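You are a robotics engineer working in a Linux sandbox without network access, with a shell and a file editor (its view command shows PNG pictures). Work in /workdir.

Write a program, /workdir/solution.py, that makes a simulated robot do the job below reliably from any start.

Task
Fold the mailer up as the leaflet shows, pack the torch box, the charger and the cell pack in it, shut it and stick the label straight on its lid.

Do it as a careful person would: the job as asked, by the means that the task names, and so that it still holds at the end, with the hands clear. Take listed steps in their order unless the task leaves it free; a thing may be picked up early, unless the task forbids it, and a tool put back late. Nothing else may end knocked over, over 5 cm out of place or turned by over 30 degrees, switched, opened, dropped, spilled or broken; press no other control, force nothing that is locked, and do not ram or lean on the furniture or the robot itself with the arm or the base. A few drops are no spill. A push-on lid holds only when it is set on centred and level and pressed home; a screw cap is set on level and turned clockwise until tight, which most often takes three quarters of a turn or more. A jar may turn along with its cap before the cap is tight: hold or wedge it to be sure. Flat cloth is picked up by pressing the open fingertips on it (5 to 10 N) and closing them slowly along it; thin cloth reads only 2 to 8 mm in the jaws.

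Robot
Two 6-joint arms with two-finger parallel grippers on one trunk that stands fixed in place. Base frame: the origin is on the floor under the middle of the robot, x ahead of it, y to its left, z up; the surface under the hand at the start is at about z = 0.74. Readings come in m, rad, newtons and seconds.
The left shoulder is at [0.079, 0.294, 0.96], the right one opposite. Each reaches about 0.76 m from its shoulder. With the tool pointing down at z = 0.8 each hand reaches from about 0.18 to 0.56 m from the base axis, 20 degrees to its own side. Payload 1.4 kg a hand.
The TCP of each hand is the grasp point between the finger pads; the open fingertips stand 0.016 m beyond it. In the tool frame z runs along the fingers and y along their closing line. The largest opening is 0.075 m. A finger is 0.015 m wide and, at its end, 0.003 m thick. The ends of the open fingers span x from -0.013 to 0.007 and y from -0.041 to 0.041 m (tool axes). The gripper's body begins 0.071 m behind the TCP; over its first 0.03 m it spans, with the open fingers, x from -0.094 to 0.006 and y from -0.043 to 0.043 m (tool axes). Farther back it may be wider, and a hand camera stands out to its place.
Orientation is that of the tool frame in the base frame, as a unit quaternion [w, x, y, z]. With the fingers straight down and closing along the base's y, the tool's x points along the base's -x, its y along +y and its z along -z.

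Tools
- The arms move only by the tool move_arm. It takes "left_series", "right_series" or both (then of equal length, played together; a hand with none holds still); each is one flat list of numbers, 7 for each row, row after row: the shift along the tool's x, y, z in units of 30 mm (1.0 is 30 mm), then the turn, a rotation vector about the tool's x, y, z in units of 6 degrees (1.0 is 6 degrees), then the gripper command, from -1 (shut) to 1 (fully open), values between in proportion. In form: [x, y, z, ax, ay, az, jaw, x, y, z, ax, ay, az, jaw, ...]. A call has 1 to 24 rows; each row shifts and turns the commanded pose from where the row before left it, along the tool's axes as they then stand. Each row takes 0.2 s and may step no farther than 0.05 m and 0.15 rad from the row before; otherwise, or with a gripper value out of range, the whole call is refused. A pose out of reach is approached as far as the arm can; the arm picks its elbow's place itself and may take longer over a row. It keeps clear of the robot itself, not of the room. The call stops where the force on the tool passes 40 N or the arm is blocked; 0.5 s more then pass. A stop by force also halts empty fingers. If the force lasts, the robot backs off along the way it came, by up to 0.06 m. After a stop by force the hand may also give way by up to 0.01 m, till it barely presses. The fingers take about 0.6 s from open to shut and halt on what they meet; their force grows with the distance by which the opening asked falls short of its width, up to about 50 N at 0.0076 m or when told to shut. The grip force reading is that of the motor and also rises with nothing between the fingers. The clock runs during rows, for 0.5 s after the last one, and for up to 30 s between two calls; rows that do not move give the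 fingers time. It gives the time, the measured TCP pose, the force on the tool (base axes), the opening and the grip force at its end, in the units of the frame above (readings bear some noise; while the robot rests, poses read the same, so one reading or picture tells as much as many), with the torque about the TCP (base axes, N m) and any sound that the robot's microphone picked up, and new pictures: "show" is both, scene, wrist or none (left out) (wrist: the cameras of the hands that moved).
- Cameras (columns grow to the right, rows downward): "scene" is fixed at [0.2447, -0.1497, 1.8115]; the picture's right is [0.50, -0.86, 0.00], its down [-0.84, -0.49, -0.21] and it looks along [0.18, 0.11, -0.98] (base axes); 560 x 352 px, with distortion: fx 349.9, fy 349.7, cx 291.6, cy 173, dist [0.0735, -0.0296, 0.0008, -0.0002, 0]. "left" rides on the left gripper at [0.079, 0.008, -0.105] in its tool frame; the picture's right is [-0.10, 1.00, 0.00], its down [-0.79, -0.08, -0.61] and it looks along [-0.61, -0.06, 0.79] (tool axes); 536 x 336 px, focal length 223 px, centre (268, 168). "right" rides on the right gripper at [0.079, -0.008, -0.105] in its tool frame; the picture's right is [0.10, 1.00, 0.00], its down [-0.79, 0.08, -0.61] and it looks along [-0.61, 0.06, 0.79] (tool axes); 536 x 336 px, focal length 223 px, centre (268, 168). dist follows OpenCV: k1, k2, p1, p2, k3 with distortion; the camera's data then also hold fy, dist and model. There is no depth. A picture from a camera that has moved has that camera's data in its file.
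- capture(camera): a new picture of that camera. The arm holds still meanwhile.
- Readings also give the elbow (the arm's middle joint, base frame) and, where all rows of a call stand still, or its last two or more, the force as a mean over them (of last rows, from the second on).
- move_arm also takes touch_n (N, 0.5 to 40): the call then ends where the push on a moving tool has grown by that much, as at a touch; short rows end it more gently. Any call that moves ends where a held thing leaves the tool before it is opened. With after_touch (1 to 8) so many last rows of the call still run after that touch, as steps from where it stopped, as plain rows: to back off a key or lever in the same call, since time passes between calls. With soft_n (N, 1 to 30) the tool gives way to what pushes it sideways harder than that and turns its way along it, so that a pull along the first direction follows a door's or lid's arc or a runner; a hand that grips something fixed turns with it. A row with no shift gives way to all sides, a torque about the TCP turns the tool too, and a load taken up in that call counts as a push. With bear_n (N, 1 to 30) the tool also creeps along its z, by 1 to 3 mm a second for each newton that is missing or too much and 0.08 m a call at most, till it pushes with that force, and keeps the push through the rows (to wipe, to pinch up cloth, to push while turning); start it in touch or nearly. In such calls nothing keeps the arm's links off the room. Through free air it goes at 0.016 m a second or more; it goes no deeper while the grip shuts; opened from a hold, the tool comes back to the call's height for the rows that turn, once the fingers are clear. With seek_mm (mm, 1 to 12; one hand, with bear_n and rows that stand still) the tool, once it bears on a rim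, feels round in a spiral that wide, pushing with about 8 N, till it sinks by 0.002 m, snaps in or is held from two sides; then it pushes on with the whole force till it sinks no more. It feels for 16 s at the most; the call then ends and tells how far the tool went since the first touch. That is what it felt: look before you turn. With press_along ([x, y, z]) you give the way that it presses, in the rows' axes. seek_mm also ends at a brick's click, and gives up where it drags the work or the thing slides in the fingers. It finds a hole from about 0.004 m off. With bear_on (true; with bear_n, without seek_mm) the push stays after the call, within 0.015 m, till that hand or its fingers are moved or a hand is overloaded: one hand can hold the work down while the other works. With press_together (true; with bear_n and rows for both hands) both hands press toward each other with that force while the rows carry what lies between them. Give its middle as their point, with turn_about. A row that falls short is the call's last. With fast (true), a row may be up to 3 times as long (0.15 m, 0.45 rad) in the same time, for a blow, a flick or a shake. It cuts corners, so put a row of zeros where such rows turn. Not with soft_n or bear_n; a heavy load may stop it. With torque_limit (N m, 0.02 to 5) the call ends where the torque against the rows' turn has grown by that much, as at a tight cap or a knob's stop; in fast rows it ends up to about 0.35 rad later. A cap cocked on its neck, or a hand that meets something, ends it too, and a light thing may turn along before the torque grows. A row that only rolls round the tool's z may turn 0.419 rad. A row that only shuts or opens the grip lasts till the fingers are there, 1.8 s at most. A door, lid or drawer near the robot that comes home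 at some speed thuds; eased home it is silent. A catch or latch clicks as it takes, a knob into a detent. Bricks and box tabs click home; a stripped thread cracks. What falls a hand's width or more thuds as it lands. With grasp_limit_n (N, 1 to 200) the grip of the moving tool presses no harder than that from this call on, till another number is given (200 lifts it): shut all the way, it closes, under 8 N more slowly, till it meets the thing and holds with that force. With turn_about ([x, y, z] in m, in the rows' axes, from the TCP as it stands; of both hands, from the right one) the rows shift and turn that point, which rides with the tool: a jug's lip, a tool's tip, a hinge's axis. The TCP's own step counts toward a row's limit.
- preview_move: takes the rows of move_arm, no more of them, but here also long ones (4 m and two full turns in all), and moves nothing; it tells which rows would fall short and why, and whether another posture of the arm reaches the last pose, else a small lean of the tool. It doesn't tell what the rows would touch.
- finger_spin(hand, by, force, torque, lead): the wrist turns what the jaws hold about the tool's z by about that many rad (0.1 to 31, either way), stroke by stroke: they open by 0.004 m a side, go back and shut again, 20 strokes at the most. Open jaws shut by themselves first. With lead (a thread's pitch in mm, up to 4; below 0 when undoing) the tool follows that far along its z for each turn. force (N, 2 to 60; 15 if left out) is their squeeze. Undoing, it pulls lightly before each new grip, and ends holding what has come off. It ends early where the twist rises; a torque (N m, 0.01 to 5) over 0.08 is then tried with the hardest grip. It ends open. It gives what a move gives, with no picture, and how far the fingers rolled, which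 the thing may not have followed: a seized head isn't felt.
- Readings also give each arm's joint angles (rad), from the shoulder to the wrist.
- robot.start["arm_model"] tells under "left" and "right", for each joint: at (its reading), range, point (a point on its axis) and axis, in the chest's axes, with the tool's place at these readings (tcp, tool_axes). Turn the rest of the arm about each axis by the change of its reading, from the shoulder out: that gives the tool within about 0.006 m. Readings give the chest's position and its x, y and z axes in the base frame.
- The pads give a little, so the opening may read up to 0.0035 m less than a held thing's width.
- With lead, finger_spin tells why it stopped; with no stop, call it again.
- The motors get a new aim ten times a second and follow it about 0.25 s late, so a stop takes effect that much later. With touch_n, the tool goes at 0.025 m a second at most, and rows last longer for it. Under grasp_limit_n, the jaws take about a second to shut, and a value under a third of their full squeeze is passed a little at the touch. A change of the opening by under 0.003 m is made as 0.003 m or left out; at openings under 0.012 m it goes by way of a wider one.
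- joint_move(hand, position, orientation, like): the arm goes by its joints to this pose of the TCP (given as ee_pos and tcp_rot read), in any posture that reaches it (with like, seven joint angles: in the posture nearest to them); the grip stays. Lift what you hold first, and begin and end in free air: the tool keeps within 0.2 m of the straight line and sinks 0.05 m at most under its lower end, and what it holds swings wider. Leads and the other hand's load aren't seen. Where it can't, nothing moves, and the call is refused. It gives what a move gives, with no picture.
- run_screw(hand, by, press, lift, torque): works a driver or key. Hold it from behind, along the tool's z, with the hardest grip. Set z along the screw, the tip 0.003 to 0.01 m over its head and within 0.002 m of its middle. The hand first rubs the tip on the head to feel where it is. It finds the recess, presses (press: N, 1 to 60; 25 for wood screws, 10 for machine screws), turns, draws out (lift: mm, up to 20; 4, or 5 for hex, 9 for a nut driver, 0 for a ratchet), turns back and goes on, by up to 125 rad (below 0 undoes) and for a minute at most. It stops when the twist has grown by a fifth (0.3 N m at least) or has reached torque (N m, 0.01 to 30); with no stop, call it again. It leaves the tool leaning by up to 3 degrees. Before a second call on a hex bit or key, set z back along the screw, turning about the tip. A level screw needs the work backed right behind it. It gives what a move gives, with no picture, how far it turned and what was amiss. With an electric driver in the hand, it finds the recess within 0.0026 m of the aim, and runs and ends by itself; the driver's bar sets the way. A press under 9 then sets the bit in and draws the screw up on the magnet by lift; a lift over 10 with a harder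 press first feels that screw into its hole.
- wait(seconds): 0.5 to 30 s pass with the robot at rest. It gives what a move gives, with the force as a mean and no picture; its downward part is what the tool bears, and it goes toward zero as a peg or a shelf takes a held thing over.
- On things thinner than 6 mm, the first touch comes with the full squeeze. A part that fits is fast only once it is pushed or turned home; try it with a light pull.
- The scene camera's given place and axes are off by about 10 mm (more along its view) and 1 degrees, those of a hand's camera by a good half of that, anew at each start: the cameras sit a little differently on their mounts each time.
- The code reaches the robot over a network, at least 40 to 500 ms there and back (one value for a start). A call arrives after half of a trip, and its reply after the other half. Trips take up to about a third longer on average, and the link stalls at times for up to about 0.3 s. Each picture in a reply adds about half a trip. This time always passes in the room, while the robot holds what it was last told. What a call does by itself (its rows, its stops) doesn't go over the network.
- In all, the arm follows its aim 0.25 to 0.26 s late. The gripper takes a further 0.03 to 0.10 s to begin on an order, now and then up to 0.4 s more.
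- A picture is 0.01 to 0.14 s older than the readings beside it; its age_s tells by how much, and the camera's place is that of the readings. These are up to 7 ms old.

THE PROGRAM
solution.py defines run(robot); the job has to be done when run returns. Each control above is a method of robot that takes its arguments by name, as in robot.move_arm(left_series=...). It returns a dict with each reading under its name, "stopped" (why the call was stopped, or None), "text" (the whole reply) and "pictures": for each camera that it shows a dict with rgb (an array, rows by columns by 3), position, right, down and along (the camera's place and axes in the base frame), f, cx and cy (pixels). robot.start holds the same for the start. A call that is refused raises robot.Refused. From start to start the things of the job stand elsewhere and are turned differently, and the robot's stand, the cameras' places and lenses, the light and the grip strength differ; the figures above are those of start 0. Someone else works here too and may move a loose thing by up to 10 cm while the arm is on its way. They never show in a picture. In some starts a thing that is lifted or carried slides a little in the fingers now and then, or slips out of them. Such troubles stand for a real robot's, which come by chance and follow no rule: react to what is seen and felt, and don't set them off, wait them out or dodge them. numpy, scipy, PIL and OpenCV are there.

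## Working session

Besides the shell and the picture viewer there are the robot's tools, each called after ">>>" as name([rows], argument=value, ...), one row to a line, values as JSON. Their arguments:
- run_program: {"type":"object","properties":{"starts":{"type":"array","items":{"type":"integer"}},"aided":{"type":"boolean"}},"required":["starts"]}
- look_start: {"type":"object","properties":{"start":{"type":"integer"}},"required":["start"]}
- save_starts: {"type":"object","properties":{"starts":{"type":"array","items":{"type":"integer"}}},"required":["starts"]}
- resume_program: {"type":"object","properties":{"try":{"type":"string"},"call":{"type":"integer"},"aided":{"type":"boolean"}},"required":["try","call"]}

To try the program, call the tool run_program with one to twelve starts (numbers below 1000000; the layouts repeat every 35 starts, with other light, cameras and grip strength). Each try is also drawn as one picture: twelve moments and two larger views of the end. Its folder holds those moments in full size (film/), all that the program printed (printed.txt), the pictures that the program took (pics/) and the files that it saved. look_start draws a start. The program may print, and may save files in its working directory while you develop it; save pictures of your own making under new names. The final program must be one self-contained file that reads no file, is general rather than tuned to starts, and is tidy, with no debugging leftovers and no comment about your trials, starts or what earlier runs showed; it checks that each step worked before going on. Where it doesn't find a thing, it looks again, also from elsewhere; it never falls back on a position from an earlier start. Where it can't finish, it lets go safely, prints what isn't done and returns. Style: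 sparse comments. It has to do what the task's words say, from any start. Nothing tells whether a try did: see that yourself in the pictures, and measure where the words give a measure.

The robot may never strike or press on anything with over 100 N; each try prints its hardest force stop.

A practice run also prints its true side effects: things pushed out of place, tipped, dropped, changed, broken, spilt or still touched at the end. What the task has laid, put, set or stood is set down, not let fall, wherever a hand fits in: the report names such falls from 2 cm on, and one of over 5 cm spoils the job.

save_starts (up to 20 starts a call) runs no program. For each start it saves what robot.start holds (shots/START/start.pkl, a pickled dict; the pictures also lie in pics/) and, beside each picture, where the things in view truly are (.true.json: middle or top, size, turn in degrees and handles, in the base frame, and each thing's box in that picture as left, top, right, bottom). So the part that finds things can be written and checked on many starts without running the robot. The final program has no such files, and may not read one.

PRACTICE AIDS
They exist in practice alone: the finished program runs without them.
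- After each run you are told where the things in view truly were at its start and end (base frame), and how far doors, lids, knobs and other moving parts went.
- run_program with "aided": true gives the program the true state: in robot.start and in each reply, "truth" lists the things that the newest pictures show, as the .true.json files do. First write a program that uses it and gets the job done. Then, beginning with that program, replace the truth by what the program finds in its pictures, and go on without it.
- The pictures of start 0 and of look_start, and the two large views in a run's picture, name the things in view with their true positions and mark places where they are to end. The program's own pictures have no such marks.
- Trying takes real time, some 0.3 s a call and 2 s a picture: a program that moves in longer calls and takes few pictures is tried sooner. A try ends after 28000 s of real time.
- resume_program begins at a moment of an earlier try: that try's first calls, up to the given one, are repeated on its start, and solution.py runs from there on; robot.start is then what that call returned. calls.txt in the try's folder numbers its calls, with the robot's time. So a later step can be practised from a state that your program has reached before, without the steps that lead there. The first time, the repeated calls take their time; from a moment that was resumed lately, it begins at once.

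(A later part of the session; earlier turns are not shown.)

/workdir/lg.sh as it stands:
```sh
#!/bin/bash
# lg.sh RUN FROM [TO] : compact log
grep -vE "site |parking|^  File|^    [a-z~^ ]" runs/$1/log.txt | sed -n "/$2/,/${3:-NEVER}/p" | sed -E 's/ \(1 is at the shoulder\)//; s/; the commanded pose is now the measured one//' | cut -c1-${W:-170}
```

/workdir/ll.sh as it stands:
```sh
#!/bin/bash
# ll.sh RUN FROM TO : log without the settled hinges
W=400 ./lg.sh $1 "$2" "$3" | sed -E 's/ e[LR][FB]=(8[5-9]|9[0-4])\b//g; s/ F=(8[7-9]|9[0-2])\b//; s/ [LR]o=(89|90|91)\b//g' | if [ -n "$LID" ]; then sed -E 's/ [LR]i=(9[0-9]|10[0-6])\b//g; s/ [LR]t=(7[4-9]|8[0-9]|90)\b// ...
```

```bash
cd /workdir && for s in 104_start8 104_start1; do echo "--- $s"; LID=1 C=130 ./ll.sh $s "== packed" "== shut" | grep -v look | tail -22; done
```

```text
--- 104_start8
#424 115 l r tip -55 33 133 F 1 -2 -1 w47.7 tip 52 30 134 F 2 0 0 w48.4 | tuck=72 wL=117 wR=124 (420 1 -88)
   ! #425 stopped in row 2 (right hand): the held thing left the tool
#426 135 l r tip -48 38 133 F -1 0 -1 w37.8 tip 50 40 136 F 2 1 -0 w35.3 | lid=2 tuck=68 wL=126 wR=143 (428 -5 -87)
#427 pinched l r tip -51 55 133 F -1 0 1 w5.3 tip 50 54 138 F 0 -2 1 w8.7 | lid=2 tuck=41 wL=172 wR=172 floor=2 (430 -5 -88)
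   OVERRIDE tuck M
#431 wings | tuck=56 wL=93 wR=90 (439 -27 -89)
   ! #439 left hand : row 16 (row 16: joint 4 at its end; short by 0.038 m and 0.035 rad)
   ! #440 left hand : row 1 (row 1: joint 4 at its end; short by 0.036 m and 0.035 rad)
   ! #441 left hand : row 1 (row 1: joint 4 at its end; short by 0.007 m and 0.017 rad)
   ! #442 left hand : row 1 (row 1: joint 4 at its end; short by 0.007 m and 0.017 rad)
   ! #443 left hand : row 1 (row 1: joint 4 at its end; short by 0.007 m and 0.017 rad)
#445 90 l tip -11 15 151 F -0 -1 4 w53.9 | lid=11 tuck=113 wL=93 wR=90 (439 -27 -89)
#446 118 l tip -10 19 141 F -2 -2 7 w47.4 | lid=11 tuck=127 wL=93 wR=90 (438 -27 -89)
#447 vee l tip -8 23 143 F -3 -2 7 w41.5 | lid=9 tuck=131 wL=93 wR=90 (437 -28 -89)
   OVERRIDE M
#451 lowered 40 l tip -4 -12 108 F -0 -2 5 w41.8 | lid=47 tuck=127 wL=93 wR=90 (440 -35 -91)
#452 lowered 68 l tip -4 -31 75 F -6 -4 12 w40.9 | lid=72 tuck=121 wL=93 wR=90 (441 -35 -90)
#456 tilted l tip -9 -44 68 F -1 -0 4 w71.9 | lid=80 tuck=98 wL=93 wR=90 (419 -30 -88)
#457 pressed l tip -7 -48 55 F -3 0 20 w71.6 | F=85 lid=92 tuck=89 wL=93 wR=90 (419 -32 -88)
#461 shut | lid=86 tuck=93 wR=90 
#463 shut | = 
== shut #463 t=758 real=1512 cpu=59
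--- 104_start1
#466 135 l r tip -36 37 141 F -3 -1 -0 w47.3 tip 52 38 140 F 3 3 -1 w35.2 | tuck=61 wL=109 wR=109 (385 85 -93)
   ! #467 stopped in row 9 (right hand): the held thing left the tool
#468 pinched l r tip -47 52 142 F 0 -1 4 w47.1 tip 51 54 135 F 1 -0 0 w2.2 | lid=5 tuck=60 wL=111 wR=170 (400 94 -94)
   ! #469 left hand : row 16 (row 16: joint 6 at its end; short by 0.008 m and 0.0 rad)
   ! #470 left hand : row 1 (row 1: joint 6 at its end; short by 0.006 m and 0.0 rad)
   ! #471 left hand : row 1 (row 1: joint 6 at its end; short by 0.005 m and 0.0 rad)
#474 wings | lid=3 tuck=60 wL=103 wR=93 (395 101 -90)
#482 taken l tip -62 -61 35 F -1 -0 0 w2.6 | lid=3 wL=103 wR=93 (396 100 -90)
#487 carried (405 44 -83) l tip -63 -63 35 F -3 -4 0 w2.6 | lid=3 wL=103 (416 49 -83)
#503 90 l tip 0 20 157 F 1 3 2 w55.7 | lid=9 tuck=106 wL=103 wR=93 (416 48 -83)
   ! #504 stopped in row 4 (left hand): the held thing left the tool
#504 118 l tip 4 20 153 F 1 1 -0 w47.7 | lid=9 tuck=115 wL=103 wR=93 (414 45 -84)
   ! #505 stopped in row 4 (left hand): the held thing left the tool
#506 vee l tip 7 20 153 F -2 -1 6 w41.4 | lid=12 tuck=115 wL=103 wR=93 (415 43 -83)
   OVERRIDE tuck M
#510 lowered 40 l tip 6 -18 111 F 0 -1 4 w41.1 | lid=51 tuck=114 wL=103 wR=93 (420 39 -84)
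#511 lowered 68 l tip 7 -31 76 F -4 -5 12 w40.3 | lid=73 tuck=111 wL=102 wR=93 (426 39 -85)
#515 tilted l tip -10 -58 63 F 0 1 3 w72.2 | lid=91 tuck=89 wL=102 wR=92 (422 43 -85)
#516 pressed l tip 2 -54 57 F -1 -1 17 w72.4 | lid=91 tuck=88 wL=102 wR=92 (422 43 -85)
#520 shut | lid=91 tuck=89 wR=92 
#522 shut | = 
== shut #522 t=1041 real=2205 cpu=69
```

```bash
cd /workdir && for s in 4 9 12 10 2 31 21 7 17 11 30 6; do echo -n "$s: "; grep "^== " runs/105_start$s/log.txt | awk '{printf "%s %s %s %s | ", $2,$3,$4,$5}' | sed 's/real=/r/g; s/t=/t/g'; tail -1 runs/105_start$s/calls.txt | cut -c1-30; done; ls -l --time-style=full-iso runs/105_start*/log.txt | cut -c30-; C=170 ./ll.sh 105_start4 "== ears" | head -60
```

```text
4: survey #13 t25 r45 | parked #66 t132 r267 | back #265 t426 r1033 | front #287 t477 r1136 | ears #335 t584 r1622 | 406 721.0 s capture
9: survey #13 t21 r42 | parked #54 t90 r201 | back #128 t194 r473 | front #149 t240 r593 | ears #187 t311 r916 | upright #212 t354 r1095 | left #244 t413 r1339 | right #279 t473 r1595 | 348 555.9 s capture
12: survey #10 t19 r34 | parked #43 t75 r154 | back #132 t190 r456 | front #152 t233 r570 | ears #200 t320 r918 | upright #216 t347 r1028 | left #252 t425 r1317 | right #286 t480 r1523 | packed #375 t596 r1782 | 557 850.8 s capture
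10: survey #10 t21 r43 | parked #44 t90 r203 | back #118 t206 r517 | front #139 t253 r627 | ears #180 t335 r997 | upright #197 t369 r1123 | left #225 t422 r1326 | right #260 t487 r1591 | packed #357 t640 r1897 | 538 938.0 s capture
2: survey #13 t22 r46 | parked #57 t109 r236 | back #133 t226 r555 | front #155 t272 r666 | ears #198 t352 r1006 | upright #215 t382 r1116 | left #301 t580 r1947 | right #336 t643 r2176 | packed #424 t779 r2445 | 609 1057.4 s capture
31: survey #14 t22 r45 | parked #81 t144 r303 | back #151 t243 r580 | front #173 t290 r688 | 228 395.9 s capture
21: survey #10 t19 r36 | parked #45 t81 r172 | back #132 t201 r489 | front #153 t243 r602 | ears #192 t313 r900 | upright #217 t353 r1066 | left #413 t812 r2830 | right #448 t867 r3006 | packed #561 t1020 r3230 | 751 1280.2 s capture
7: survey #10 t23 r48 | parked #29 t66 r152 | back #146 t248 r605 | front #166 t296 r712 | ears #205 t377 r1071 | upright #221 t410 r1182 | left #252 t480 r1452 | right #287 t550 r1725 | packed #371 t701 r2034 | 553 1028.3 s capture
17: survey #10 t23 r48 | parked #46 t96 r208 | back #161 t269 r655 | front #183 t321 r781 | ears #225 t407 r1137 | upright #242 t442 r1283 | left #269 t493 r1496 | right #305 t562 r1767 | packed #391 t714 r2082 | 580 1033.8 s capture
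11: survey #13 t20 r43 | parked #68 t111 r240 | back #186 t261 r649 | front #207 t303 r747 | ears #249 t376 r1053 | upright #275 t418 r1193 | left #312 t495 r1549 | right #347 t553 r1757 | packed #430 t665 r2010 | 612 914.0 s capture
30: survey #64 t156 r268 | parked #115 t251 r456 | back #185 t369 r752 | front #206 t420 r890 | 285 579.8 s capture
6: survey #66 t155 r270 | parked #109 t239 r432 | back #311 t524 r1151 | front #332 t570 r1250 | ears #371 t648 r1579 | upright #388 t679 r1715 | left #416 t732 r1899 | right #452 t798 r2136 | packed #538 t936 r2390 | 722 1231.0 s capture
3 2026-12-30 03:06:23.459306613 +0000 runs/105_start10/log.txt
9 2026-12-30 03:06:20.751306735 +0000 runs/105_start11/log.txt
8 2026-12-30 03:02:02.947318312 +0000 runs/105_start12/log.txt
1 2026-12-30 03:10:05.031296663 +0000 runs/105_start17/log.txt
5 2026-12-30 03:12:54.655289045 +0000 runs/105_start2/log.txt
0 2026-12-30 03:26:06.655253477 +0000 runs/105_start21/log.txt
8 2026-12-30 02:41:51.083372736 +0000 runs/105_start30/log.txt
7 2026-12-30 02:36:11.931387967 +0000 runs/105_start31/log.txt
4 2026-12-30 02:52:45.391343352 +0000 runs/105_start4/log.txt
6 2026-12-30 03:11:59.207291535 +0000 runs/105_start6/log.txt
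0 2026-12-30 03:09:37.059297919 +0000 runs/105_start7/log.txt
5 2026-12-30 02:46:25.647360406 +0000 runs/105_start9/log.txt
== ears #335 t=584 real=1622 cpu=51
   look #342 q0.61/188 dM 1 -1 0.7 B+23 lid-32 eRB-6
   OVERRIDE B lid
#342 carried (409 83 -104) l tip -64 -63 39 F -1 -2 0 w2.7 | B=56 lid=32 wL=14 floor=2 (423 87 -104)
#347 ear held 0 r lean 12 floorz 3 tip 90 37 31 F 1 -0 -0 w1.6 | B=18 wR=25 floor=2 (423 90 -103)
#348 swung r lean 51 floorz 9 tip 88 17 11 F 1 3 12 w1.4 | B=53 wR=26 floor=3 (422 91 -103)
   look #352 q0.44/79 dM 1 -0 0.5 B+12 eRB-6 wR+28
   OVERRIDE B wR M
#352 palm r lean 51 floorz 9 tip 94 15 7 F 1 5 21 w1.4 | B=53 wR=26 floor=3 (422 92 -103)
   ! #353 right hand : row 9 (row 9: the arm would meet the robot's body; short by 0.011 m and 0.0 rad)
   look #356 q0.65/210 dM 1 2 -0.2 B+7 eRB-5
#361 ear held 0 r lean -2 floorz 4 tip 92 52 31 F -1 1 -0 w1.8 | B=22 wR=26 floor=2 (408 76 -107)
#362 swung r lean 50 floorz 14 tip 91 31 11 F 1 4 7 w1.8 | Ro=2 B=65 wR=26 floor=5 (408 78 -109)
   look #366 q0.30/54 dM -0 3 2.0 B+10 eRB-6 floor-4
   OVERRIDE B M
#366 palm r lean 50 floorz 13 tip 95 17 8 F -1 4 15 w1.8 | Ro=2 B=64 wR=26 floor=5 (408 78 -109)
   look #370 q0.82/313 dM 2 -1 0.1 eRB-4
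#374 F r tip 62 -53 30 F 3 2 -1 w0.0 | B=34 eRF=168 eLB=82 (405 81 -108)
   look #377 q0.82/186 dM 1 -1 0.5 eRF-4 eRB-4
#377 off | eLB=82 (407 81 -107)
#382 ear held 10 r lean -0 floorz 4 tip 97 56 29 F 1 -1 0 w2.1 | B=17 wR=25 floor=2 (408 79 -107)
#383 swung r lean 47 floorz 3 tip 95 36 15 F -0 2 3 w2.1 | B=63 wR=26 (409 80 -107)
   look #387 q0.82/274 dM 1 -0 -0.1 eRF-7 eRB-5
#392 ear held 10 r lean 0 floorz 4 tip 95 55 30 F -1 1 -0 w2.1 | B=18 wR=25 floor=2 (410 79 -106)
#393 swung r lean 47 floorz 3 tip 95 33 16 F 2 1 3 w2.1 | B=64 wR=26 floor=2 (410 79 -106)
   look #397 q0.78/277 dM 1 -0 0.1 eRF-8 eRB-5
#401 ear held 10 r lean -1 floorz 3 tip 94 55 28 F 1 -1 0 w2.1 | B=17 wR=25 floor=2 (411 79 -106)
#402 swung r lean 47 floorz 3 tip 95 33 15 F -2 3 3 w2.1 | B=64 wR=26 floor=2 (410 79 -107)
   look #406 q0.80/274 dM 1 -1 0.1 eRF-8 eRB-4
Traceback (most recent call last):
<run_path>.Stuck: could not set the back wall upright
```

```bash
cd /workdir && grep "site " runs/105_start4/log.txt | cut -c1-80; C=140 ./ll.sh 105_start4 "== parked" "== ears" | grep -vE "look .* q0.[6-9]|lag " | awk 'NR<=75'
```

```text
#13 site flat (361 75 -92) 0.0006452 0.02258 0 1 | = (496 150 121)
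#13 site left ears (357 28 -93) 0.001108 0.02375 0 1 | = (496 150 121)
#13 site right ears (372 212 -86) 0.01093 0.02803 0 1 | = (496 150 121)
#13 site left side (409 83 -104) 0.003966 0.02202 0 1 | = (496 150 121)
#13 site right side (380 289 -71) 0.02578 0.02199 0 1 | = (496 150 121)
#13 site packing (420 23 -89) 8.603e-05 0.0421 0 0.033 | = (496 150 121)
== parked #66 t=132 real=267 cpu=18
#66 stroke 1 0.0241 (424 136 158) | = (496 150 121)
#91 slid (424 136 158) | = (437 129 156)
#91 stroke 1 0.0241 (416 216 -166) | = (437 129 156)
   look #113 q0.06/23 dM 43 -82 30.4
   OVERRIDE M
#117 slid (416 216 -166) | = (442 188 -178)
#117 stroke 1 0.0247 (407 169 -149) | = (442 188 -178)
#142 slid (407 169 -149) | = (413 169 -151)
#142 stroke 1 0.025 (366 132 -122) | = (413 169 -151)
#167 slid (366 132 -122) | = (373 130 -123)
#167 stroke 1 0.0241 (361 75 -92) | = (373 130 -123)
   look #183 q0.08/35 dM 0 39 26.9
   OVERRIDE M
   look #187 q0.05/20 dM -17 47 36.8
   OVERRIDE M
#191 slid (361 75 -92) | = (358 62 -101)
#191 stroke 1 0.0241 (361 75 -92) | = (358 62 -101)
#216 slid (361 75 -92) | = (369 69 -96)
#226 pin r tip 26 23 -3 F -4 1 15 w0.0 | = (369 70 -96)
#233 ear l 0.4367 tip -142 85 49 F 0 4 -2 w69.8 | eLB=20 (369 70 -96)
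#238 grip l 3.174 tip -109 93 12 F -1 6 -2 w11.5 | eLB=37 (369 70 -96)
#241 swung | B=20 eLB=25 (369 69 -96)
#243 flat l tip -140 80 8 F -1 -1 2 w0.0 | B=13 (369 69 -96)
#248 raised | B=15 eLB=9 (369 70 -96)
#258 pin r tip 49 -43 -2 F -0 0 20 w0.0 | = (370 70 -96)
#259 in l tip -93 206 3 F -5 3 -1 w0.0 | B=21 eLB=9 wL=2 (372 66 -101)
#260 135 l tip -59 -6 87 F -5 8 2 w0.0 | B=136 lid=6 tuck=-5 eLB=-2 wL=14 (378 56 -108)
#265 back | B=66 eLB=8 wL=14 (378 56 -108)
#265 back | = (378 56 -108)
== back #265 t=426 real=1033 cpu=43
#275 over | eLB=8 wL=14 floor=56 (377 55 -108)
#280 grip r tip 62 -28 130 F 1 -0 -1 w2.6 | B=58 floor=56 (378 55 -107)
#281 over 9 r tip 56 -32 30 F -3 4 0 w2.6 | F=123 B=56 (381 37 -91)
#284 down r tip 59 -59 37 F -1 2 1 w2.6 | B=56 (375 33 -93)
#287 front | = (375 33 -93)
== front #287 t=477 real=1136 cpu=46
   ! #289 left hand : row 1 (row 1: joint 4 at its end; short by 0.004 m and 0.035 rad)
#291 behind l tip -134 69 15 F -3 2 -1 w0.0 | eLB=10 wL=14 (374 32 -93)
#292 B l tip -51 65 26 F -3 -3 4 w0.0 | B=52 eLB=168 wL=14 (373 31 -93)
#295 off | wL=14 (372 31 -93)
#299 F l tip -59 -54 35 F -0 3 -1 w0.0 | B=52 eLF=171 (367 30 -92)
#302 off | (367 30 -92)
#306 taken l tip -63 -62 36 F -1 1 0 w2.7 | (367 30 -92)
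#314 carried (372 212 -86) l tip -66 -63 38 F 1 -3 3 w2.7 | B=52 wL=14 (388 211 -86)
#317 behind r tip 147 82 -0 F 1 6 -3 w0.0 | Ro=2 (390 215 -84)
#318 B r tip 74 129 75 F 10 -1 6 w0.0 | lid=64 wR=75 (399 248 -73)
   look #321 q0.34/69 dM 2 -2 0.7 eRB+88 wR-54
   OVERRIDE eRB wR M
#321 off | wR=54 (391 224 -84)
#323 behind r tip 140 79 19 F 0 3 -1 w0.0 | eRB=3 wR=54 (391 223 -84)
#325 B r tip 58 67 20 F 7 -5 2 w0.0 | B=56 lid=33 eRB=172 wR=61 (392 226 -83)
   look #328 q0.54/101 dM 4 -1 -0.1 eRB-6 wR-6
   OVERRIDE M
#328 off | wR=61 (391 225 -83)
#332 F r tip 61 -60 33 F -1 4 -0 w0.0 | eRF=171 (388 222 -85)
   look #335 q0.55/118 dM 2 -1 0.4 eRB-6 wR-6
   OVERRIDE M
#335 off | wR=61 (388 222 -85)
#335 ears | = (388 222 -85)
== ears #335 t=584 real=1622 cpu=51
```

```bash
cd /workdir && echo 31; grep "site " runs/105_start31/log.txt | cut -c1-80; C=140 ./ll.sh 105_start31 "== front" | head -30; echo 30;  C=140 ./ll.sh 105_start30 "== front" | head -40
```

```text
31
#14 site flat (353 126 -89) 0.08208 -0.003359 0.01682 1 | = (265 117 -83)
#14 site left ears (369 121 -82) 0.03605 0.01049 0.00999 1 | = (265 117 -83)
#14 site right ears (387 251 -89) 0.01622 0.02206 0 1 | = (265 117 -83)
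#14 site left side (388 132 -103) 0.05737 0.00742 0.01 1 | = (265 117 -83)
#14 site right side (408 269 -77) 0.01952 0.02194 0.00153 1 | = (265 117 -83)
#14 site packing (415 31 -92) 0.0002227 0.02227 3.573e-07 0.02693 | = (265 117 -
== front #173 t=290 real=688 cpu=31
   ! #174 left hand : row 11 (row 11: joint 4 at its end; short by 0.016 m and 0.087 rad)
   ! #175 left hand : row 2 (row 2: joint 4 at its end; short by 0.016 m and 0.087 rad)
   ! #176 left hand : row 1 (row 1: joint 4 at its end; short by 0.006 m and 0.035 rad)
   ! #177 left hand : row 2 (row 2: joint 4 at its end; short by 0.013 m and 0.07 rad)
   ! #178 left hand : row 1 (row 1: joint 4 at its end; short by 0.007 m and 0.035 rad)
   ! #179 left hand : row 1 (row 1: joint 4 at its end; short by 0.006 m and 0.035 rad)
   ! #180 left hand : row 1 (row 1: joint 4 at its end; short by 0.004 m and 0.017 rad)
   ! #181 left hand : row 1 (row 1: joint 4 at its end; short by 0.004 m and 0.017 rad)
   ! #182 left hand : row 1 (row 1: joint 4 at its end; short by 0.005 m and 0.035 rad)
#183 behind l tip -136 73 11 F 1 -3 2 w0.0 | eLB=10 wL=12 (364 130 -80)
#184 B l tip -53 69 17 F -1 -1 3 w0.0 | B=36 eLB=172 wL=12 (362 128 -80)
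   look #187 q0.73/225 dM -1 0 -0.1
#187 off | wL=12 (362 128 -80)
#191 F l tip -59 -54 36 F -1 5 -1 w0.0 | B=46 eLF=172 (358 125 -79)
   look #194 q0.78/209 dM -1 1 -0.8
#194 off | (357 125 -79)
#198 taken l tip -64 -62 35 F 0 1 0 w2.6 | = (357 125 -79)
   look #207 q0.83/284 dM 1 1 -0.6
#207 carried (387 251 -89) l tip -66 -63 36 F 0 -0 2 w2.6 | B=47 wL=11 (378 258 -87)
#209 behind r tip 139 83 6 F -0 -0 0 w0.0 | (378 258 -87)
#210 B r tip 83 139 78 F 9 5 10 w0.0 | wR=45 (391 305 -70)
   look #213 q0.29/88 dM -1 3 -0.0 F-6 eRB+89 wR-32
   OVERRIDE eRB wR M
#213 off | Lo=3 wR=32 floor=3 (371 264 -88)
#216 behind r tip 137 92 10 F 4 -6 2 w0.0 | Lo=2 wR=21 floor=2 (373 265 -87)
#217 B r tip 83 133 55 F 13 2 7 w0.0 | eRB=15 wR=90 (388 305 -70)
   look #220 q0.30/80 dM -0 2 -0.5 eRB+61 wR-20
   OVERRIDE eRB wR M
#220 off | eRB=27 wR=53 floor=2 (377 272 -85)
30
== front #206 t=420 real=890 cpu=39
#208 behind l tip -137 92 6 F -0 2 -1 w0.0 | eLB=8 wL=15 (357 41 -83)
#209 B l tip -58 82 14 F -5 -7 12 w0.0 | B=12 lid=21 eLB=172 wL=15 (359 39 -82)
   look #212 q0.72/212 dM -0 -1 -0.7
#212 off | wL=15 (358 39 -82)
#216 F l tip -106 -53 30 F -12 2 9 w0.0 | eLF=65 (355 26 -79)
   look #219 q0.75/175 dM 1 -1 -0.3 eLF+20
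   OVERRIDE eLF
#219 off | eLF=66 (355 26 -80)
#222 F l tip -109 -35 35 F -13 6 13 w0.0 | (355 25 -80)
   look #225 q0.74/175 dM 1 -1 -0.1
#225 off | (354 25 -80)
#228 taken l tip -63 -62 35 F 1 1 0 w2.7 | eLF=50 (355 25 -80)
   look #236 q0.81/280 dM 1 0 -0.2 F-4 B+6 lid-5 eLF+36
   OVERRIDE eLF
#236 carried (380 20 -94) l tip -62 -59 35 F -14 -12 17 w4.7 | Lo=-3 F=95 B=20 lid=5 eLF=49 wL=15 (360 39 -88)
   look #242 q0.69/240 dM 1 -0 -0.8 Lo+10 F-10 B+7 lid-5
   OVERRIDE F
#242 carried (380 20 -94) l tip -61 -56 39 F -13 -8 13 w7.4 | Lo=-10 Ro=2 F=101 B=21 lid=5 eLF=46 eRF=-2 wL=14 floor=2 (361 43 -88)
#245 behind r tip 156 107 16 F 8 -0 2 w0.0 | Lo=-7 Ro=2 F=100 eLF=42 wR=4 floor=2 (372 40 -86)
   ! #246 right hand : row 22 (row 22: the arm would meet the other arm; short by 0.006 m and 0.052 rad)
   ! #247 right hand : row 1 (row 1: the arm would meet the other arm; short by 0.007 m and 0.07 rad)
#247 B r tip 52 78 16 F -0 0 1 w0.0 | Lo=-6 Ro=2 F=100 B=20 lid=5 eLF=39 wR=4 floor=2 (372 40 -86)
   look #250 q0.59/172 dM 1 -1 -0.7 Lt-5 Lo+6 eLF+11 eRB+88
   OVERRIDE eLF eRB M
#250 off | Lt=5 Lo=-6 Ro=2 F=100 eLF=38 floor=2 (372 39 -86)
   ! #252 right hand : row 6 (row 6: joint 4 at its end; short by 0.007 m and 0.0 rad)
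   ! #253 right hand : row 2 (row 2: joint 4 at its end; short by 0.007 m and 0.017 rad)
   ! #254 right hand : row 9 (row 9: joint 4 at its end; short by 0.005 m and 0.017 rad)
   ! #255 right hand : row 3 (row 3: joint 4 at its end; short by 0.004 m and 0.017 rad)
   ! #256 right hand : row 1 (row 1: joint 4 at its end; short by 0.006 m and 0.017 rad)
   ! #257 right hand : row 1 (row 1: joint 4 at its end; short by 0.006 m and 0.017 rad)
   ! #258 right hand : row 1 (row 1: joint 4 at its end; short by 0.006 m and 0.017 rad)
#259 behind r tip 160 81 9 F 10 -12 4 w0.0 | Lt=4 Lo=-5 F=101 eLF=33 wR=6 (373 39 -86)
   ! #260 right hand : row 22 (row 22: the arm would meet the other arm; short by 0.007 m and 0.07 rad)
   ! #261 right hand : row 1 (row 1: the arm would meet the other arm; short by 0.007 m and 0.07 rad)
   ! #262 right hand : row 1 (row 1: the arm would meet the other arm; short by 0.007 m and 0.07 rad)
#262 B r tip 51 63 15 F 0 1 0 w0.0 | Lt=4 Lo=-5 F=101 B=20 eLF=31 eRB=170 wR=6 (373 39 -86)
   look #265 q0.70/192 dM 0 -1 -0.7 Lo+5 eLF+8 eRB-10
#265 off | Lt=4 Lo=-5 F=101 eLF=30 eRB=96 (373 38 -86)
```

```bash
cd /workdir && for s in 4 31 9 12 10 2 21 7 17 11 6; do echo "-- $s"; C=125 ./ll.sh 105_start$s "== front" "== ears" | grep -E "carried|behind r|B r|behind l|B l"  | sed 's/ w[0-9.]* |/ |/' | head -5; done
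```

```text
-- 4
#291 behind l tip -134 69 15 F -3 2 -1 | eLB=10 wL=14 (374 32 -93)
#292 B l tip -51 65 26 F -3 -3 4 | B=52 eLB=168 wL=14 (373 31 -93)
#314 carried (372 212 -86) l tip -66 -63 38 F 1 -3 3 | B=52 wL=14 (388 211 -86)
#317 behind r tip 147 82 -0 F 1 6 -3 | Ro=2 (390 215 -84)
#318 B r tip 74 129 75 F 10 -1 6 | lid=64 wR=75 (399 248 -73)
-- 31
#183 behind l tip -136 73 11 F 1 -3 2 | eLB=10 wL=12 (364 130 -80)
#184 B l tip -53 69 17 F -1 -1 3 | B=36 eLB=172 wL=12 (362 128 -80)
#207 carried (387 251 -89) l tip -66 -63 36 F 0 -0 2 | B=47 wL=11 (378 258 -87)
#209 behind r tip 139 83 6 F -0 -0 0 | (378 258 -87)
#210 B r tip 83 139 78 F 9 5 10 | wR=45 (391 305 -70)
-- 9
#152 behind l tip -133 82 9 F -3 6 -1 | B=56 eLB=9 wL=13 (348 82 -88)
#153 B l tip -53 77 17 F -2 -1 3 | B=15 eLB=172 wL=13 (347 78 -89)
#173 carried (367 235 -88) l tip -66 -62 37 F 2 -1 2 | B=32 wL=13 (368 238 -88)
#176 behind r tip 137 97 8 F 3 -7 2 | (368 238 -88)
#177 B r tip 54 83 15 F 6 -4 4 | B=22 eRB=172 (369 241 -87)
-- 12
#157 behind l tip -132 61 22 F -0 3 -1 | eLB=24 wL=14 (393 18 -91)
#158 B l tip -46 58 35 F 0 1 1 | B=57 eLB=47 wL=14 (390 16 -91)
#164 behind l tip -132 57 28 F 1 -6 2 | B=57 eLB=47 wL=14 (390 16 -91)
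#165 B l tip -53 73 18 F -1 -2 2 | B=34 eLB=172 wL=14 (391 16 -92)
#185 carried (389 55 -90) l tip -64 -61 36 F 1 1 0 | (394 39 -93)
-- 10
#143 behind l tip -133 78 10 F -3 4 -2 | B=56 eLB=8 wL=14 floor=2 (393 28 -89)
#144 B l tip -54 73 18 F -4 -3 4 | B=28 eLB=172 wL=14 (390 24 -90)
#166 carried (362 164 -94) l tip -65 -63 34 F 0 -0 -0 | B=44 wL=14 (367 160 -95)
#169 behind r tip 134 88 11 F -0 2 -1 | B=44 (366 161 -95)
#170 B r tip 55 77 17 F 5 -3 3 | B=25 eRB=172 (365 165 -93)
-- 2
#160 behind l tip -136 74 11 F -0 -1 -0 | eLB=7 wL=14 (360 124 -82)
#161 B l tip -54 69 16 F -1 -0 4 | B=36 eLB=172 wL=14 (360 124 -82)
#184 carried (369 213 -91) l tip -65 -61 34 F 0 -1 2 | B=48 wL=14 (364 219 -90)
#187 behind r tip 135 85 12 F 2 -5 2 | (364 219 -90)
#188 B r tip 54 75 19 F 4 -2 3 | B=38 eRB=172 (365 220 -90)
-- 21
#156 behind l tip -135 79 5 F -1 2 -1 | eLB=8 wL=14 (395 25 -89)
#157 B l tip -51 74 16 F -1 -2 2 | B=31 eLB=172 wL=14 (399 22 -90)
#178 carried (388 85 -88) l tip -64 -63 36 F 0 1 -0 | B=46 wL=14 (391 79 -89)
#181 behind r tip 136 86 6 F 0 1 -0 | (390 79 -89)
#182 B r tip 54 77 18 F 3 -2 4 | B=22 eRB=172 (387 83 -87)
-- 7
#170 behind l tip -135 81 9 F -1 2 -0 | eLB=8 wL=13 (386 43 -85)
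#171 B l tip -53 74 19 F -1 -3 3 | B=40 eLB=172 wL=13 (386 42 -85)
#191 carried (390 50 -90) l tip -64 -62 36 F 1 -1 1 | (386 60 -89)
#194 behind r tip 136 86 5 F 0 4 -2 | = (386 61 -89)
#195 B r tip 56 79 16 F 4 -4 5 | B=30 eRB=172 (387 64 -87)
-- 17
#187 behind l tip -138 80 8 F -2 5 -1 | eLB=8 wL=14 (376 31 -88)
#188 B l tip -53 73 15 F -2 -2 3 | B=29 eLB=172 wL=14 (378 28 -89)
#211 carried (389 70 -88) l tip -64 -61 35 F -0 -1 2 | B=46 wL=14 (377 73 -88)
#214 behind r tip 139 96 19 F 3 -7 5 | B=46 eRB=2 (376 73 -88)
#215 B r tip 55 77 16 F 4 -4 4 | B=27 eRB=172 (377 75 -87)
-- 11
#211 behind l tip -135 80 6 F -1 5 -3 | eLB=8 wL=13 (392 82 -84)
#212 B l tip -52 75 14 F -1 -1 2 | B=29 eLB=172 wL=13 (395 80 -85)
#235 carried (371 148 -99) l tip -65 -61 33 F 1 -2 2 | B=46 wL=13 (374 157 -98)
#238 behind r tip 134 90 10 F 1 -1 1 | B=46 (374 157 -98)
#239 B r tip 54 82 17 F 6 -5 4 | B=18 eRB=172 (375 158 -96)
-- 6
#335 behind l tip -137 80 10 F -1 5 -2 | eLB=7 wL=12 (378 33 -87)
#336 B l tip -53 74 20 F -2 -2 2 | B=40 eLB=172 wL=12 (378 33 -87)
#357 carried (387 80 -88) l tip -66 -58 37 F 1 -0 -1 | B=48 wL=12 (376 84 -87)
#360 behind r tip 135 85 8 F 1 8 -3 | B=49 (376 84 -87)
#361 B r tip 54 77 19 F 2 -3 3 | B=30 eRB=172 (375 86 -86)
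```

```bash
cd /workdir && cat dk.py pr.sh; cat lidp.py | head -30; grep -n "B+\|B-" runs/105_start{4,31}/log.txt | head -8 | cut -c1-150
```

```text
exec(open('dry3.py').read().split("if __name__=='__main__'")[0])
k=setup(1); j=Dry(Fake(k.robot.start)); j.robot.j=j
BOX={**{n:0 for n in NAMES},'F':90,'B':90,**{s+p:90 for s in 'LR' for p in 'oti'},**{e:90 for e in('eLB','eLF','eRB','eRF')}}
def clear(h,T,jaw,angles,skip=(),first=0):
    g=card_gap(body(h,T,jaw)[first:],j.M,{**j.angle,**angles}).min(0)
    g=[(round(v*1000),n) for v,n in zip(g,NAMES) if n not in skip]
    return min(g)
#!/bin/bash
# runs stdin as a probe
cat > p_.py; python p_.py; rm -f p_.py
# records the poses of some steps, and tells which ones bind
exec(open('dk.py').read())
def spec(h,T):
    p=apply(T,TIP)*1000; Q=T[:3,:3]
    if h==R: p=FLIP_U@p; Q=FLIP_U@Q@FLIP_Y
    a,s,l=Rot.from_matrix(Q@DOWN).as_euler('ZXY',degrees=True)
    return '(%.0f, %.0f, %.0f, (%.0f, %.0f, %.0f))'%(*p,a,-l,s)
REC=[]
def trace(work,M,angle):
    j.M=M; j.angle=dict(angle); play=Rig.play
    def spy(s,paths,*a,**k):
        names=[f.name for f in traceback.extract_stack() if f.filename in('job','hands.py','sites.py','world.py')]
        free='travel' in names
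        for h,p in paths.items():
            for T,jaw in (p[-1:] if free else p):
                if spread(T,aside(h))>.01: REC.append(([n for n in names if n not in('<lambda>','until','go','move','insist','travel','lid_step','sweep','steady')][0],h,inv(s.M)@T,jaw))
        if len(paths)==2 or 1:
            n=len(next(iter(paths.values())))
            for i in range(n):
                B=[]
                for h in HANDS:
                    T,jaw=paths[h][i] if h in paths else (s.cmd[h],s.jaw[h]); B.append(body(h,T,jaw))
                key=[n for n in names if n not in('<lambda>','until','go','move','insist','lid_step','sweep','steady')][0]
                GAP[key]=min(GAP.get(key,9),gap(*B))
        return play(s,paths,*a,**k)
    Rig.play=spy
    try: work()
    finally: Rig.play=play
GAP={}
def binding(xs,ys,yaws):
runs/105_start4/log.txt:126:   look #295 q0.72/204 dM -3 0 0.9 eLB+4
runs/105_start4/log.txt:136:   look #321 q0.34/69 dM 2 -2 0.7 eRB+88 wR-54
runs/105_start4/log.txt:141:   look #328 q0.54/101 dM 4 -1 -0.1 eRB-6 wR-6
runs/105_start4/log.txt:145:   look #335 q0.55/118 dM 2 -1 0.4 eRB-6 wR-6
runs/105_start4/log.txt:150:   look #342 q0.61/188 dM 1 -1 0.7 B+23 lid-32 eRB-6
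runs/105_start4/log.txt:155:   look #352 q0.44/79 dM 1 -0 0.5 B+12 eRB-6 wR+28
runs/105_start4/log.txt:159:   look #356 q0.65/210 dM 1 2 -0.2 B+7 eRB-5
runs/105_start4/log.txt:162:   look #366 q0.30/54 dM -0 3 2.0 B+10 eRB-6 floor-4
```

```bash
cd /workdir && C=150 ./ll.sh 105_start9 "== right" | grep -v "^   !" | head -40; grep -E "found|site packing" runs/105_start9/log.txt | head -8 | cut -c1-90; echo; C=120 ./ll.sh 105_start30 "== survey" "== parked" | head -20; grep -E "site |found f" runs/105_start30/log.txt | cut -c1-90
```

```text
== right #279 t=473 real=1595 cpu=41
   look #286 q0.77/183 dM -0 2 -0.9
#286 carried (428 65 -86) l tip -95 -7 27 F -0 -1 -0 w8.9 | Li=97 Lt=83 Ri=98 Rt=82 B=91 wL=-2 (425 70 -85)
   look #291 q0.81/274 dM 2 2 -1.0
#291 found torch box (484 502 116) off 2 7 -0 | Li=97 Lt=82 wL=-2 (424 71 -85)
#294 hover torch box (488 504 117) off 2 13 0 | Li=97 Lt=82 Rt=82 wL=-2 (424 71 -85)
#299 pick torch box [1.77 -0.00195 7.02] 0.0393 | = (424 71 -85)
   look #306 q0.86/216 dM 2 1 -1.0
#308 put l tip -35 8 9 F -0 0 -0 w39.3 | Li=97 Lt=82 Ri=98 Rt=82 B=91 wL=-2 (424 71 -85)
#313 at (-32 1 -0) z16 | = (424 71 -85)
#317 found charger (279 518 168) off 5 2 -2 | Li=97 Lt=82 wL=-2 (424 71 -85)
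#320 hover charger (277 526 168) off 3 10 -3 | Li=97 Lt=82 Rt=82 wL=-2 (424 71 -85)
#324 found charger (271 535 -2) off -5 18 7 | Li=97 Lt=82 Rt=82 (424 71 -85)
#327 hover charger (278 526 -11) off 3 10 -2 | Li=97 Lt=82 Rt=82 wL=-2 (424 71 -85)
#331 found charger (274 534 172) off -1 17 2 | Li=97 Lt=82 Rt=82 (424 71 -85)
#334 hover charger (277 526 -12) off 3 10 -2 | Li=97 Lt=82 Rt=82 wL=-2 (424 71 -85)
#338 found charger (271 537 -5) off -5 20 4 | Li=97 Lt=82 Rt=82 (424 71 -85)
#340 hover charger (278 526 -12) off 4 10 -2 | Li=97 Lt=82 Rt=82 wL=-2 (424 71 -85)
#344 found charger (272 537 -5) off -4 20 4 | Li=97 Lt=82 Rt=82 (424 71 -85)
#346 hover charger (279 526 -11) off 4 10 -2 | Li=97 Lt=82 Rt=82 wL=-2 (424 71 -85)
Traceback (most recent call last):
<run_path>.Stuck: could not pack the charger

#8 found feeder (503 -177 -112) off 1 -2 -1 | = (335 61 -92)
#8 found torch box (373 479 84) off -5 7 -1 | = (335 61 -92)
#8 found charger (269 322 -28) off 1 7 -0 | = (335 61 -92)
#11 found cell pack (323 -254 5) off 1 -1 -1 | = (335 61 -92)
#13 site packing (428 65 -86) 0.001489 0.02227 0 0.033 | = (335 61 -92)
#29 found charger (277 519 -12) off 4 3 -3 | = (335 61 -92)
#36 found torch box (314 438 84) off -2 5 -1 | = (335 61 -92)
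#54 found torch box (484 501 115) off 2 8 -2 | = (335 61 -92)

== survey #64 t=156 real=268 cpu=15
#64 grasp l 0.02425 tip -195 -118 192 F -0 0 0 w74.9 | = (409 148 -97)
#67 hover torch box (319 431 103) off -1 2 0 | = (409 148 -97)
#71 pick torch box [0.298 5.14 5.34] 0.039 | = (409 148 -97)
#81 found torch box (324 437 116) off -0 2 -2 | = (409 148 -97)
#81 grasp r 0.02485 tip 525 -51 196 F -0 1 1 w74.9 | = (409 148 -97)
#84 hover cell pack (340 -197 105) off 3 2 -1 | = (409 148 -97)
#88 pick cell pack [-0.378 1.33 7.58] 0.0359 | = (409 148 -97)
#98 found cell pack (433 -333 84) off -1 3 -1 | = (409 148 -97)
#98 grasp l 0.02485 tip -195 -114 192 F -0 -0 -0 w49.9 | = (409 148 -97)
#101 hover charger (562 363 96) off -1 -1 -1 | = (409 148 -97)
#105 pick charger [-0.545 2.19 4.65] 0.0316 | = (409 148 -97)
#115 found charger (517 467 110) off -2 1 -0 | = (409 148 -97)
#115 parked | = (409 148 -97)
== parked #115 t=251 real=456 cpu=29
#62 found feeder (611 -92 -100) off 1 -2 -1 | = (409 148 -97)
#64 site flat (372 126 -83) 0.00291 0.03966 0 1 | = (409 148 -97)
#64 site left ears (383 30 -90) 4.94e-05 0.02238 0 1 | = (409 148 -97)
#64 site right ears (380 20 -94) 0.0006413 0.05061 0 1 | = (409 148 -97)
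#64 site left side (422 20 -95) 0.001391 0.022 0 1 | = (409 148 -97)
#64 site right side (447 81 -91) 1.8e-05 0.037 0 1 | = (409 148 -97)
#64 site packing (405 142 -87) 0.007271 0.02201 0 0.02728 | = (409 148 -97)
```

```bash
cd /workdir && W=190 ./lg.sh 105_start30 "== back" "#228 taken" | sed -E 's/ w[0-9.]* \|/ |/'; echo; W=190 ./lg.sh 105_start30 "== parked" "== back" | grep -E "slid|back|135" | cut -c1-130; cat pe.py; ls runs/105_start30
```

```text
== back #185 t=369 real=752 cpu=36
   look #195 q0.87/337 dM -0 -0 -0.7
#195 over | B=56 eLB=8 wL=15 floor=36 (386 114 -95)
#199 grip r tip 61 -66 93 F 0 -0 0 | B=55 floor=35 (386 115 -95)
#200 over 9 r tip 41 -56 39 F -3 -5 2 | F=124 B=33 lid=-3 floor=6 (358 50 -81)
#203 down r tip 53 -74 37 F -4 -6 2 | F=92 B=29 floor=2 (357 42 -83)
   look #206 q0.79/318 dM -1 -1 -0.4
#206 front | F=92 B=28 (357 42 -83)
== front #206 t=420 real=890 cpu=39
#208 behind l tip -137 92 6 F -0 2 -1 | F=92 eLB=8 wL=15 (357 41 -83)
#209 B l tip -58 82 14 F -5 -7 12 | F=92 B=12 lid=21 eLB=172 wL=15 (359 39 -82)
   look #212 q0.72/212 dM -0 -1 -0.7
#212 off | F=92 eLB=92 wL=15 (358 39 -82)
#216 F l tip -106 -53 30 F -12 2 9 | F=92 eLF=65 eLB=92 (355 26 -79)
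   look #219 q0.75/175 dM 1 -1 -0.3 eLF+20
   OVERRIDE eLF
#219 off | F=92 eLF=66 eLB=92 (355 26 -80)
#222 F l tip -109 -35 35 F -13 6 13 | F=92 eLF=87 eLB=92 (355 25 -80)
   look #225 q0.74/175 dM 1 -1 -0.1
#225 off | F=92 eLF=88 eLB=92 (354 25 -80)
#228 taken l tip -63 -62 35 F 1 1 0 | F=92 eLF=50 eLB=92 (355 25 -80)

#136 slid (372 126 -83) | = (378 118 -84)
#180 135 l tip -61 -5 86 F -3 6 4 w0.0 | B=136 eLB=-2 eRB=-2 wL=15 (387 112 -94)
#185 back | B=65 eLB=8 wL=15 (387 112 -94)
#185 back | = (387 112 -94)
== back #185 t=369 real=752 cpu=36
# perception harness: loads the recorded looks with their truth
exec(open('dev.py').read())
SHORT=eval(open('devh.py').read().split('SHORT=')[1].split('\n')[0])
def gauge_of(run):
    for n in ('survey','parked','back'):
        if os.path.exists(f'runs/{run}/ck_{n}.pkl'): return pickle.load(open(f'runs/{run}/ck_{n}.pkl','rb'))[2]['gauge']
def truth_of(r,g):
    t=r['truth']; m=t.get('mailer'); angle={v:t['mailer '+k]['now'] for k,v in SHORT.items() if 'mailer '+k in t}
    if not m: return None,angle
    angle['floor']=m['tilt']
    return g@flat(*m['centre'][:2],rad(m['yaw']))@frame(-EY*.0615*(1-np.cos(rad(m['tilt'])))),angle
def cases(run,kinds=('look',),want=lambda r:True):
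    g=gauge_of(run)
    for r in records(f'runs/{run}/looks.pkl'):
        if r['kind'] not in kinds: continue
        r['tM'],r['ta']=truth_of(r,g); r['g']=g; r['run']=run
        if not want(r): continue
        r['cams']=[s[0] for s in r['shots']]
        r['shots']=[Shot({**s[1],'rgb':cv2.imdecode(s[1]['rgb'],1)},*s[2:]) for s in r['shots']]
        yield r
def runs(*pre): return sorted(os.path.basename(os.path.dirname(f)) for p in pre for f in glob.glob(f'runs/{p}*/looks.pkl'))
calib.pkl
calls.txt
ck_back.pkl
ck_front.pkl
ck_parked.pkl
ck_survey.pkl
film
film.png
log.txt
looks.pkl
pics
printed.txt
solution.py
```

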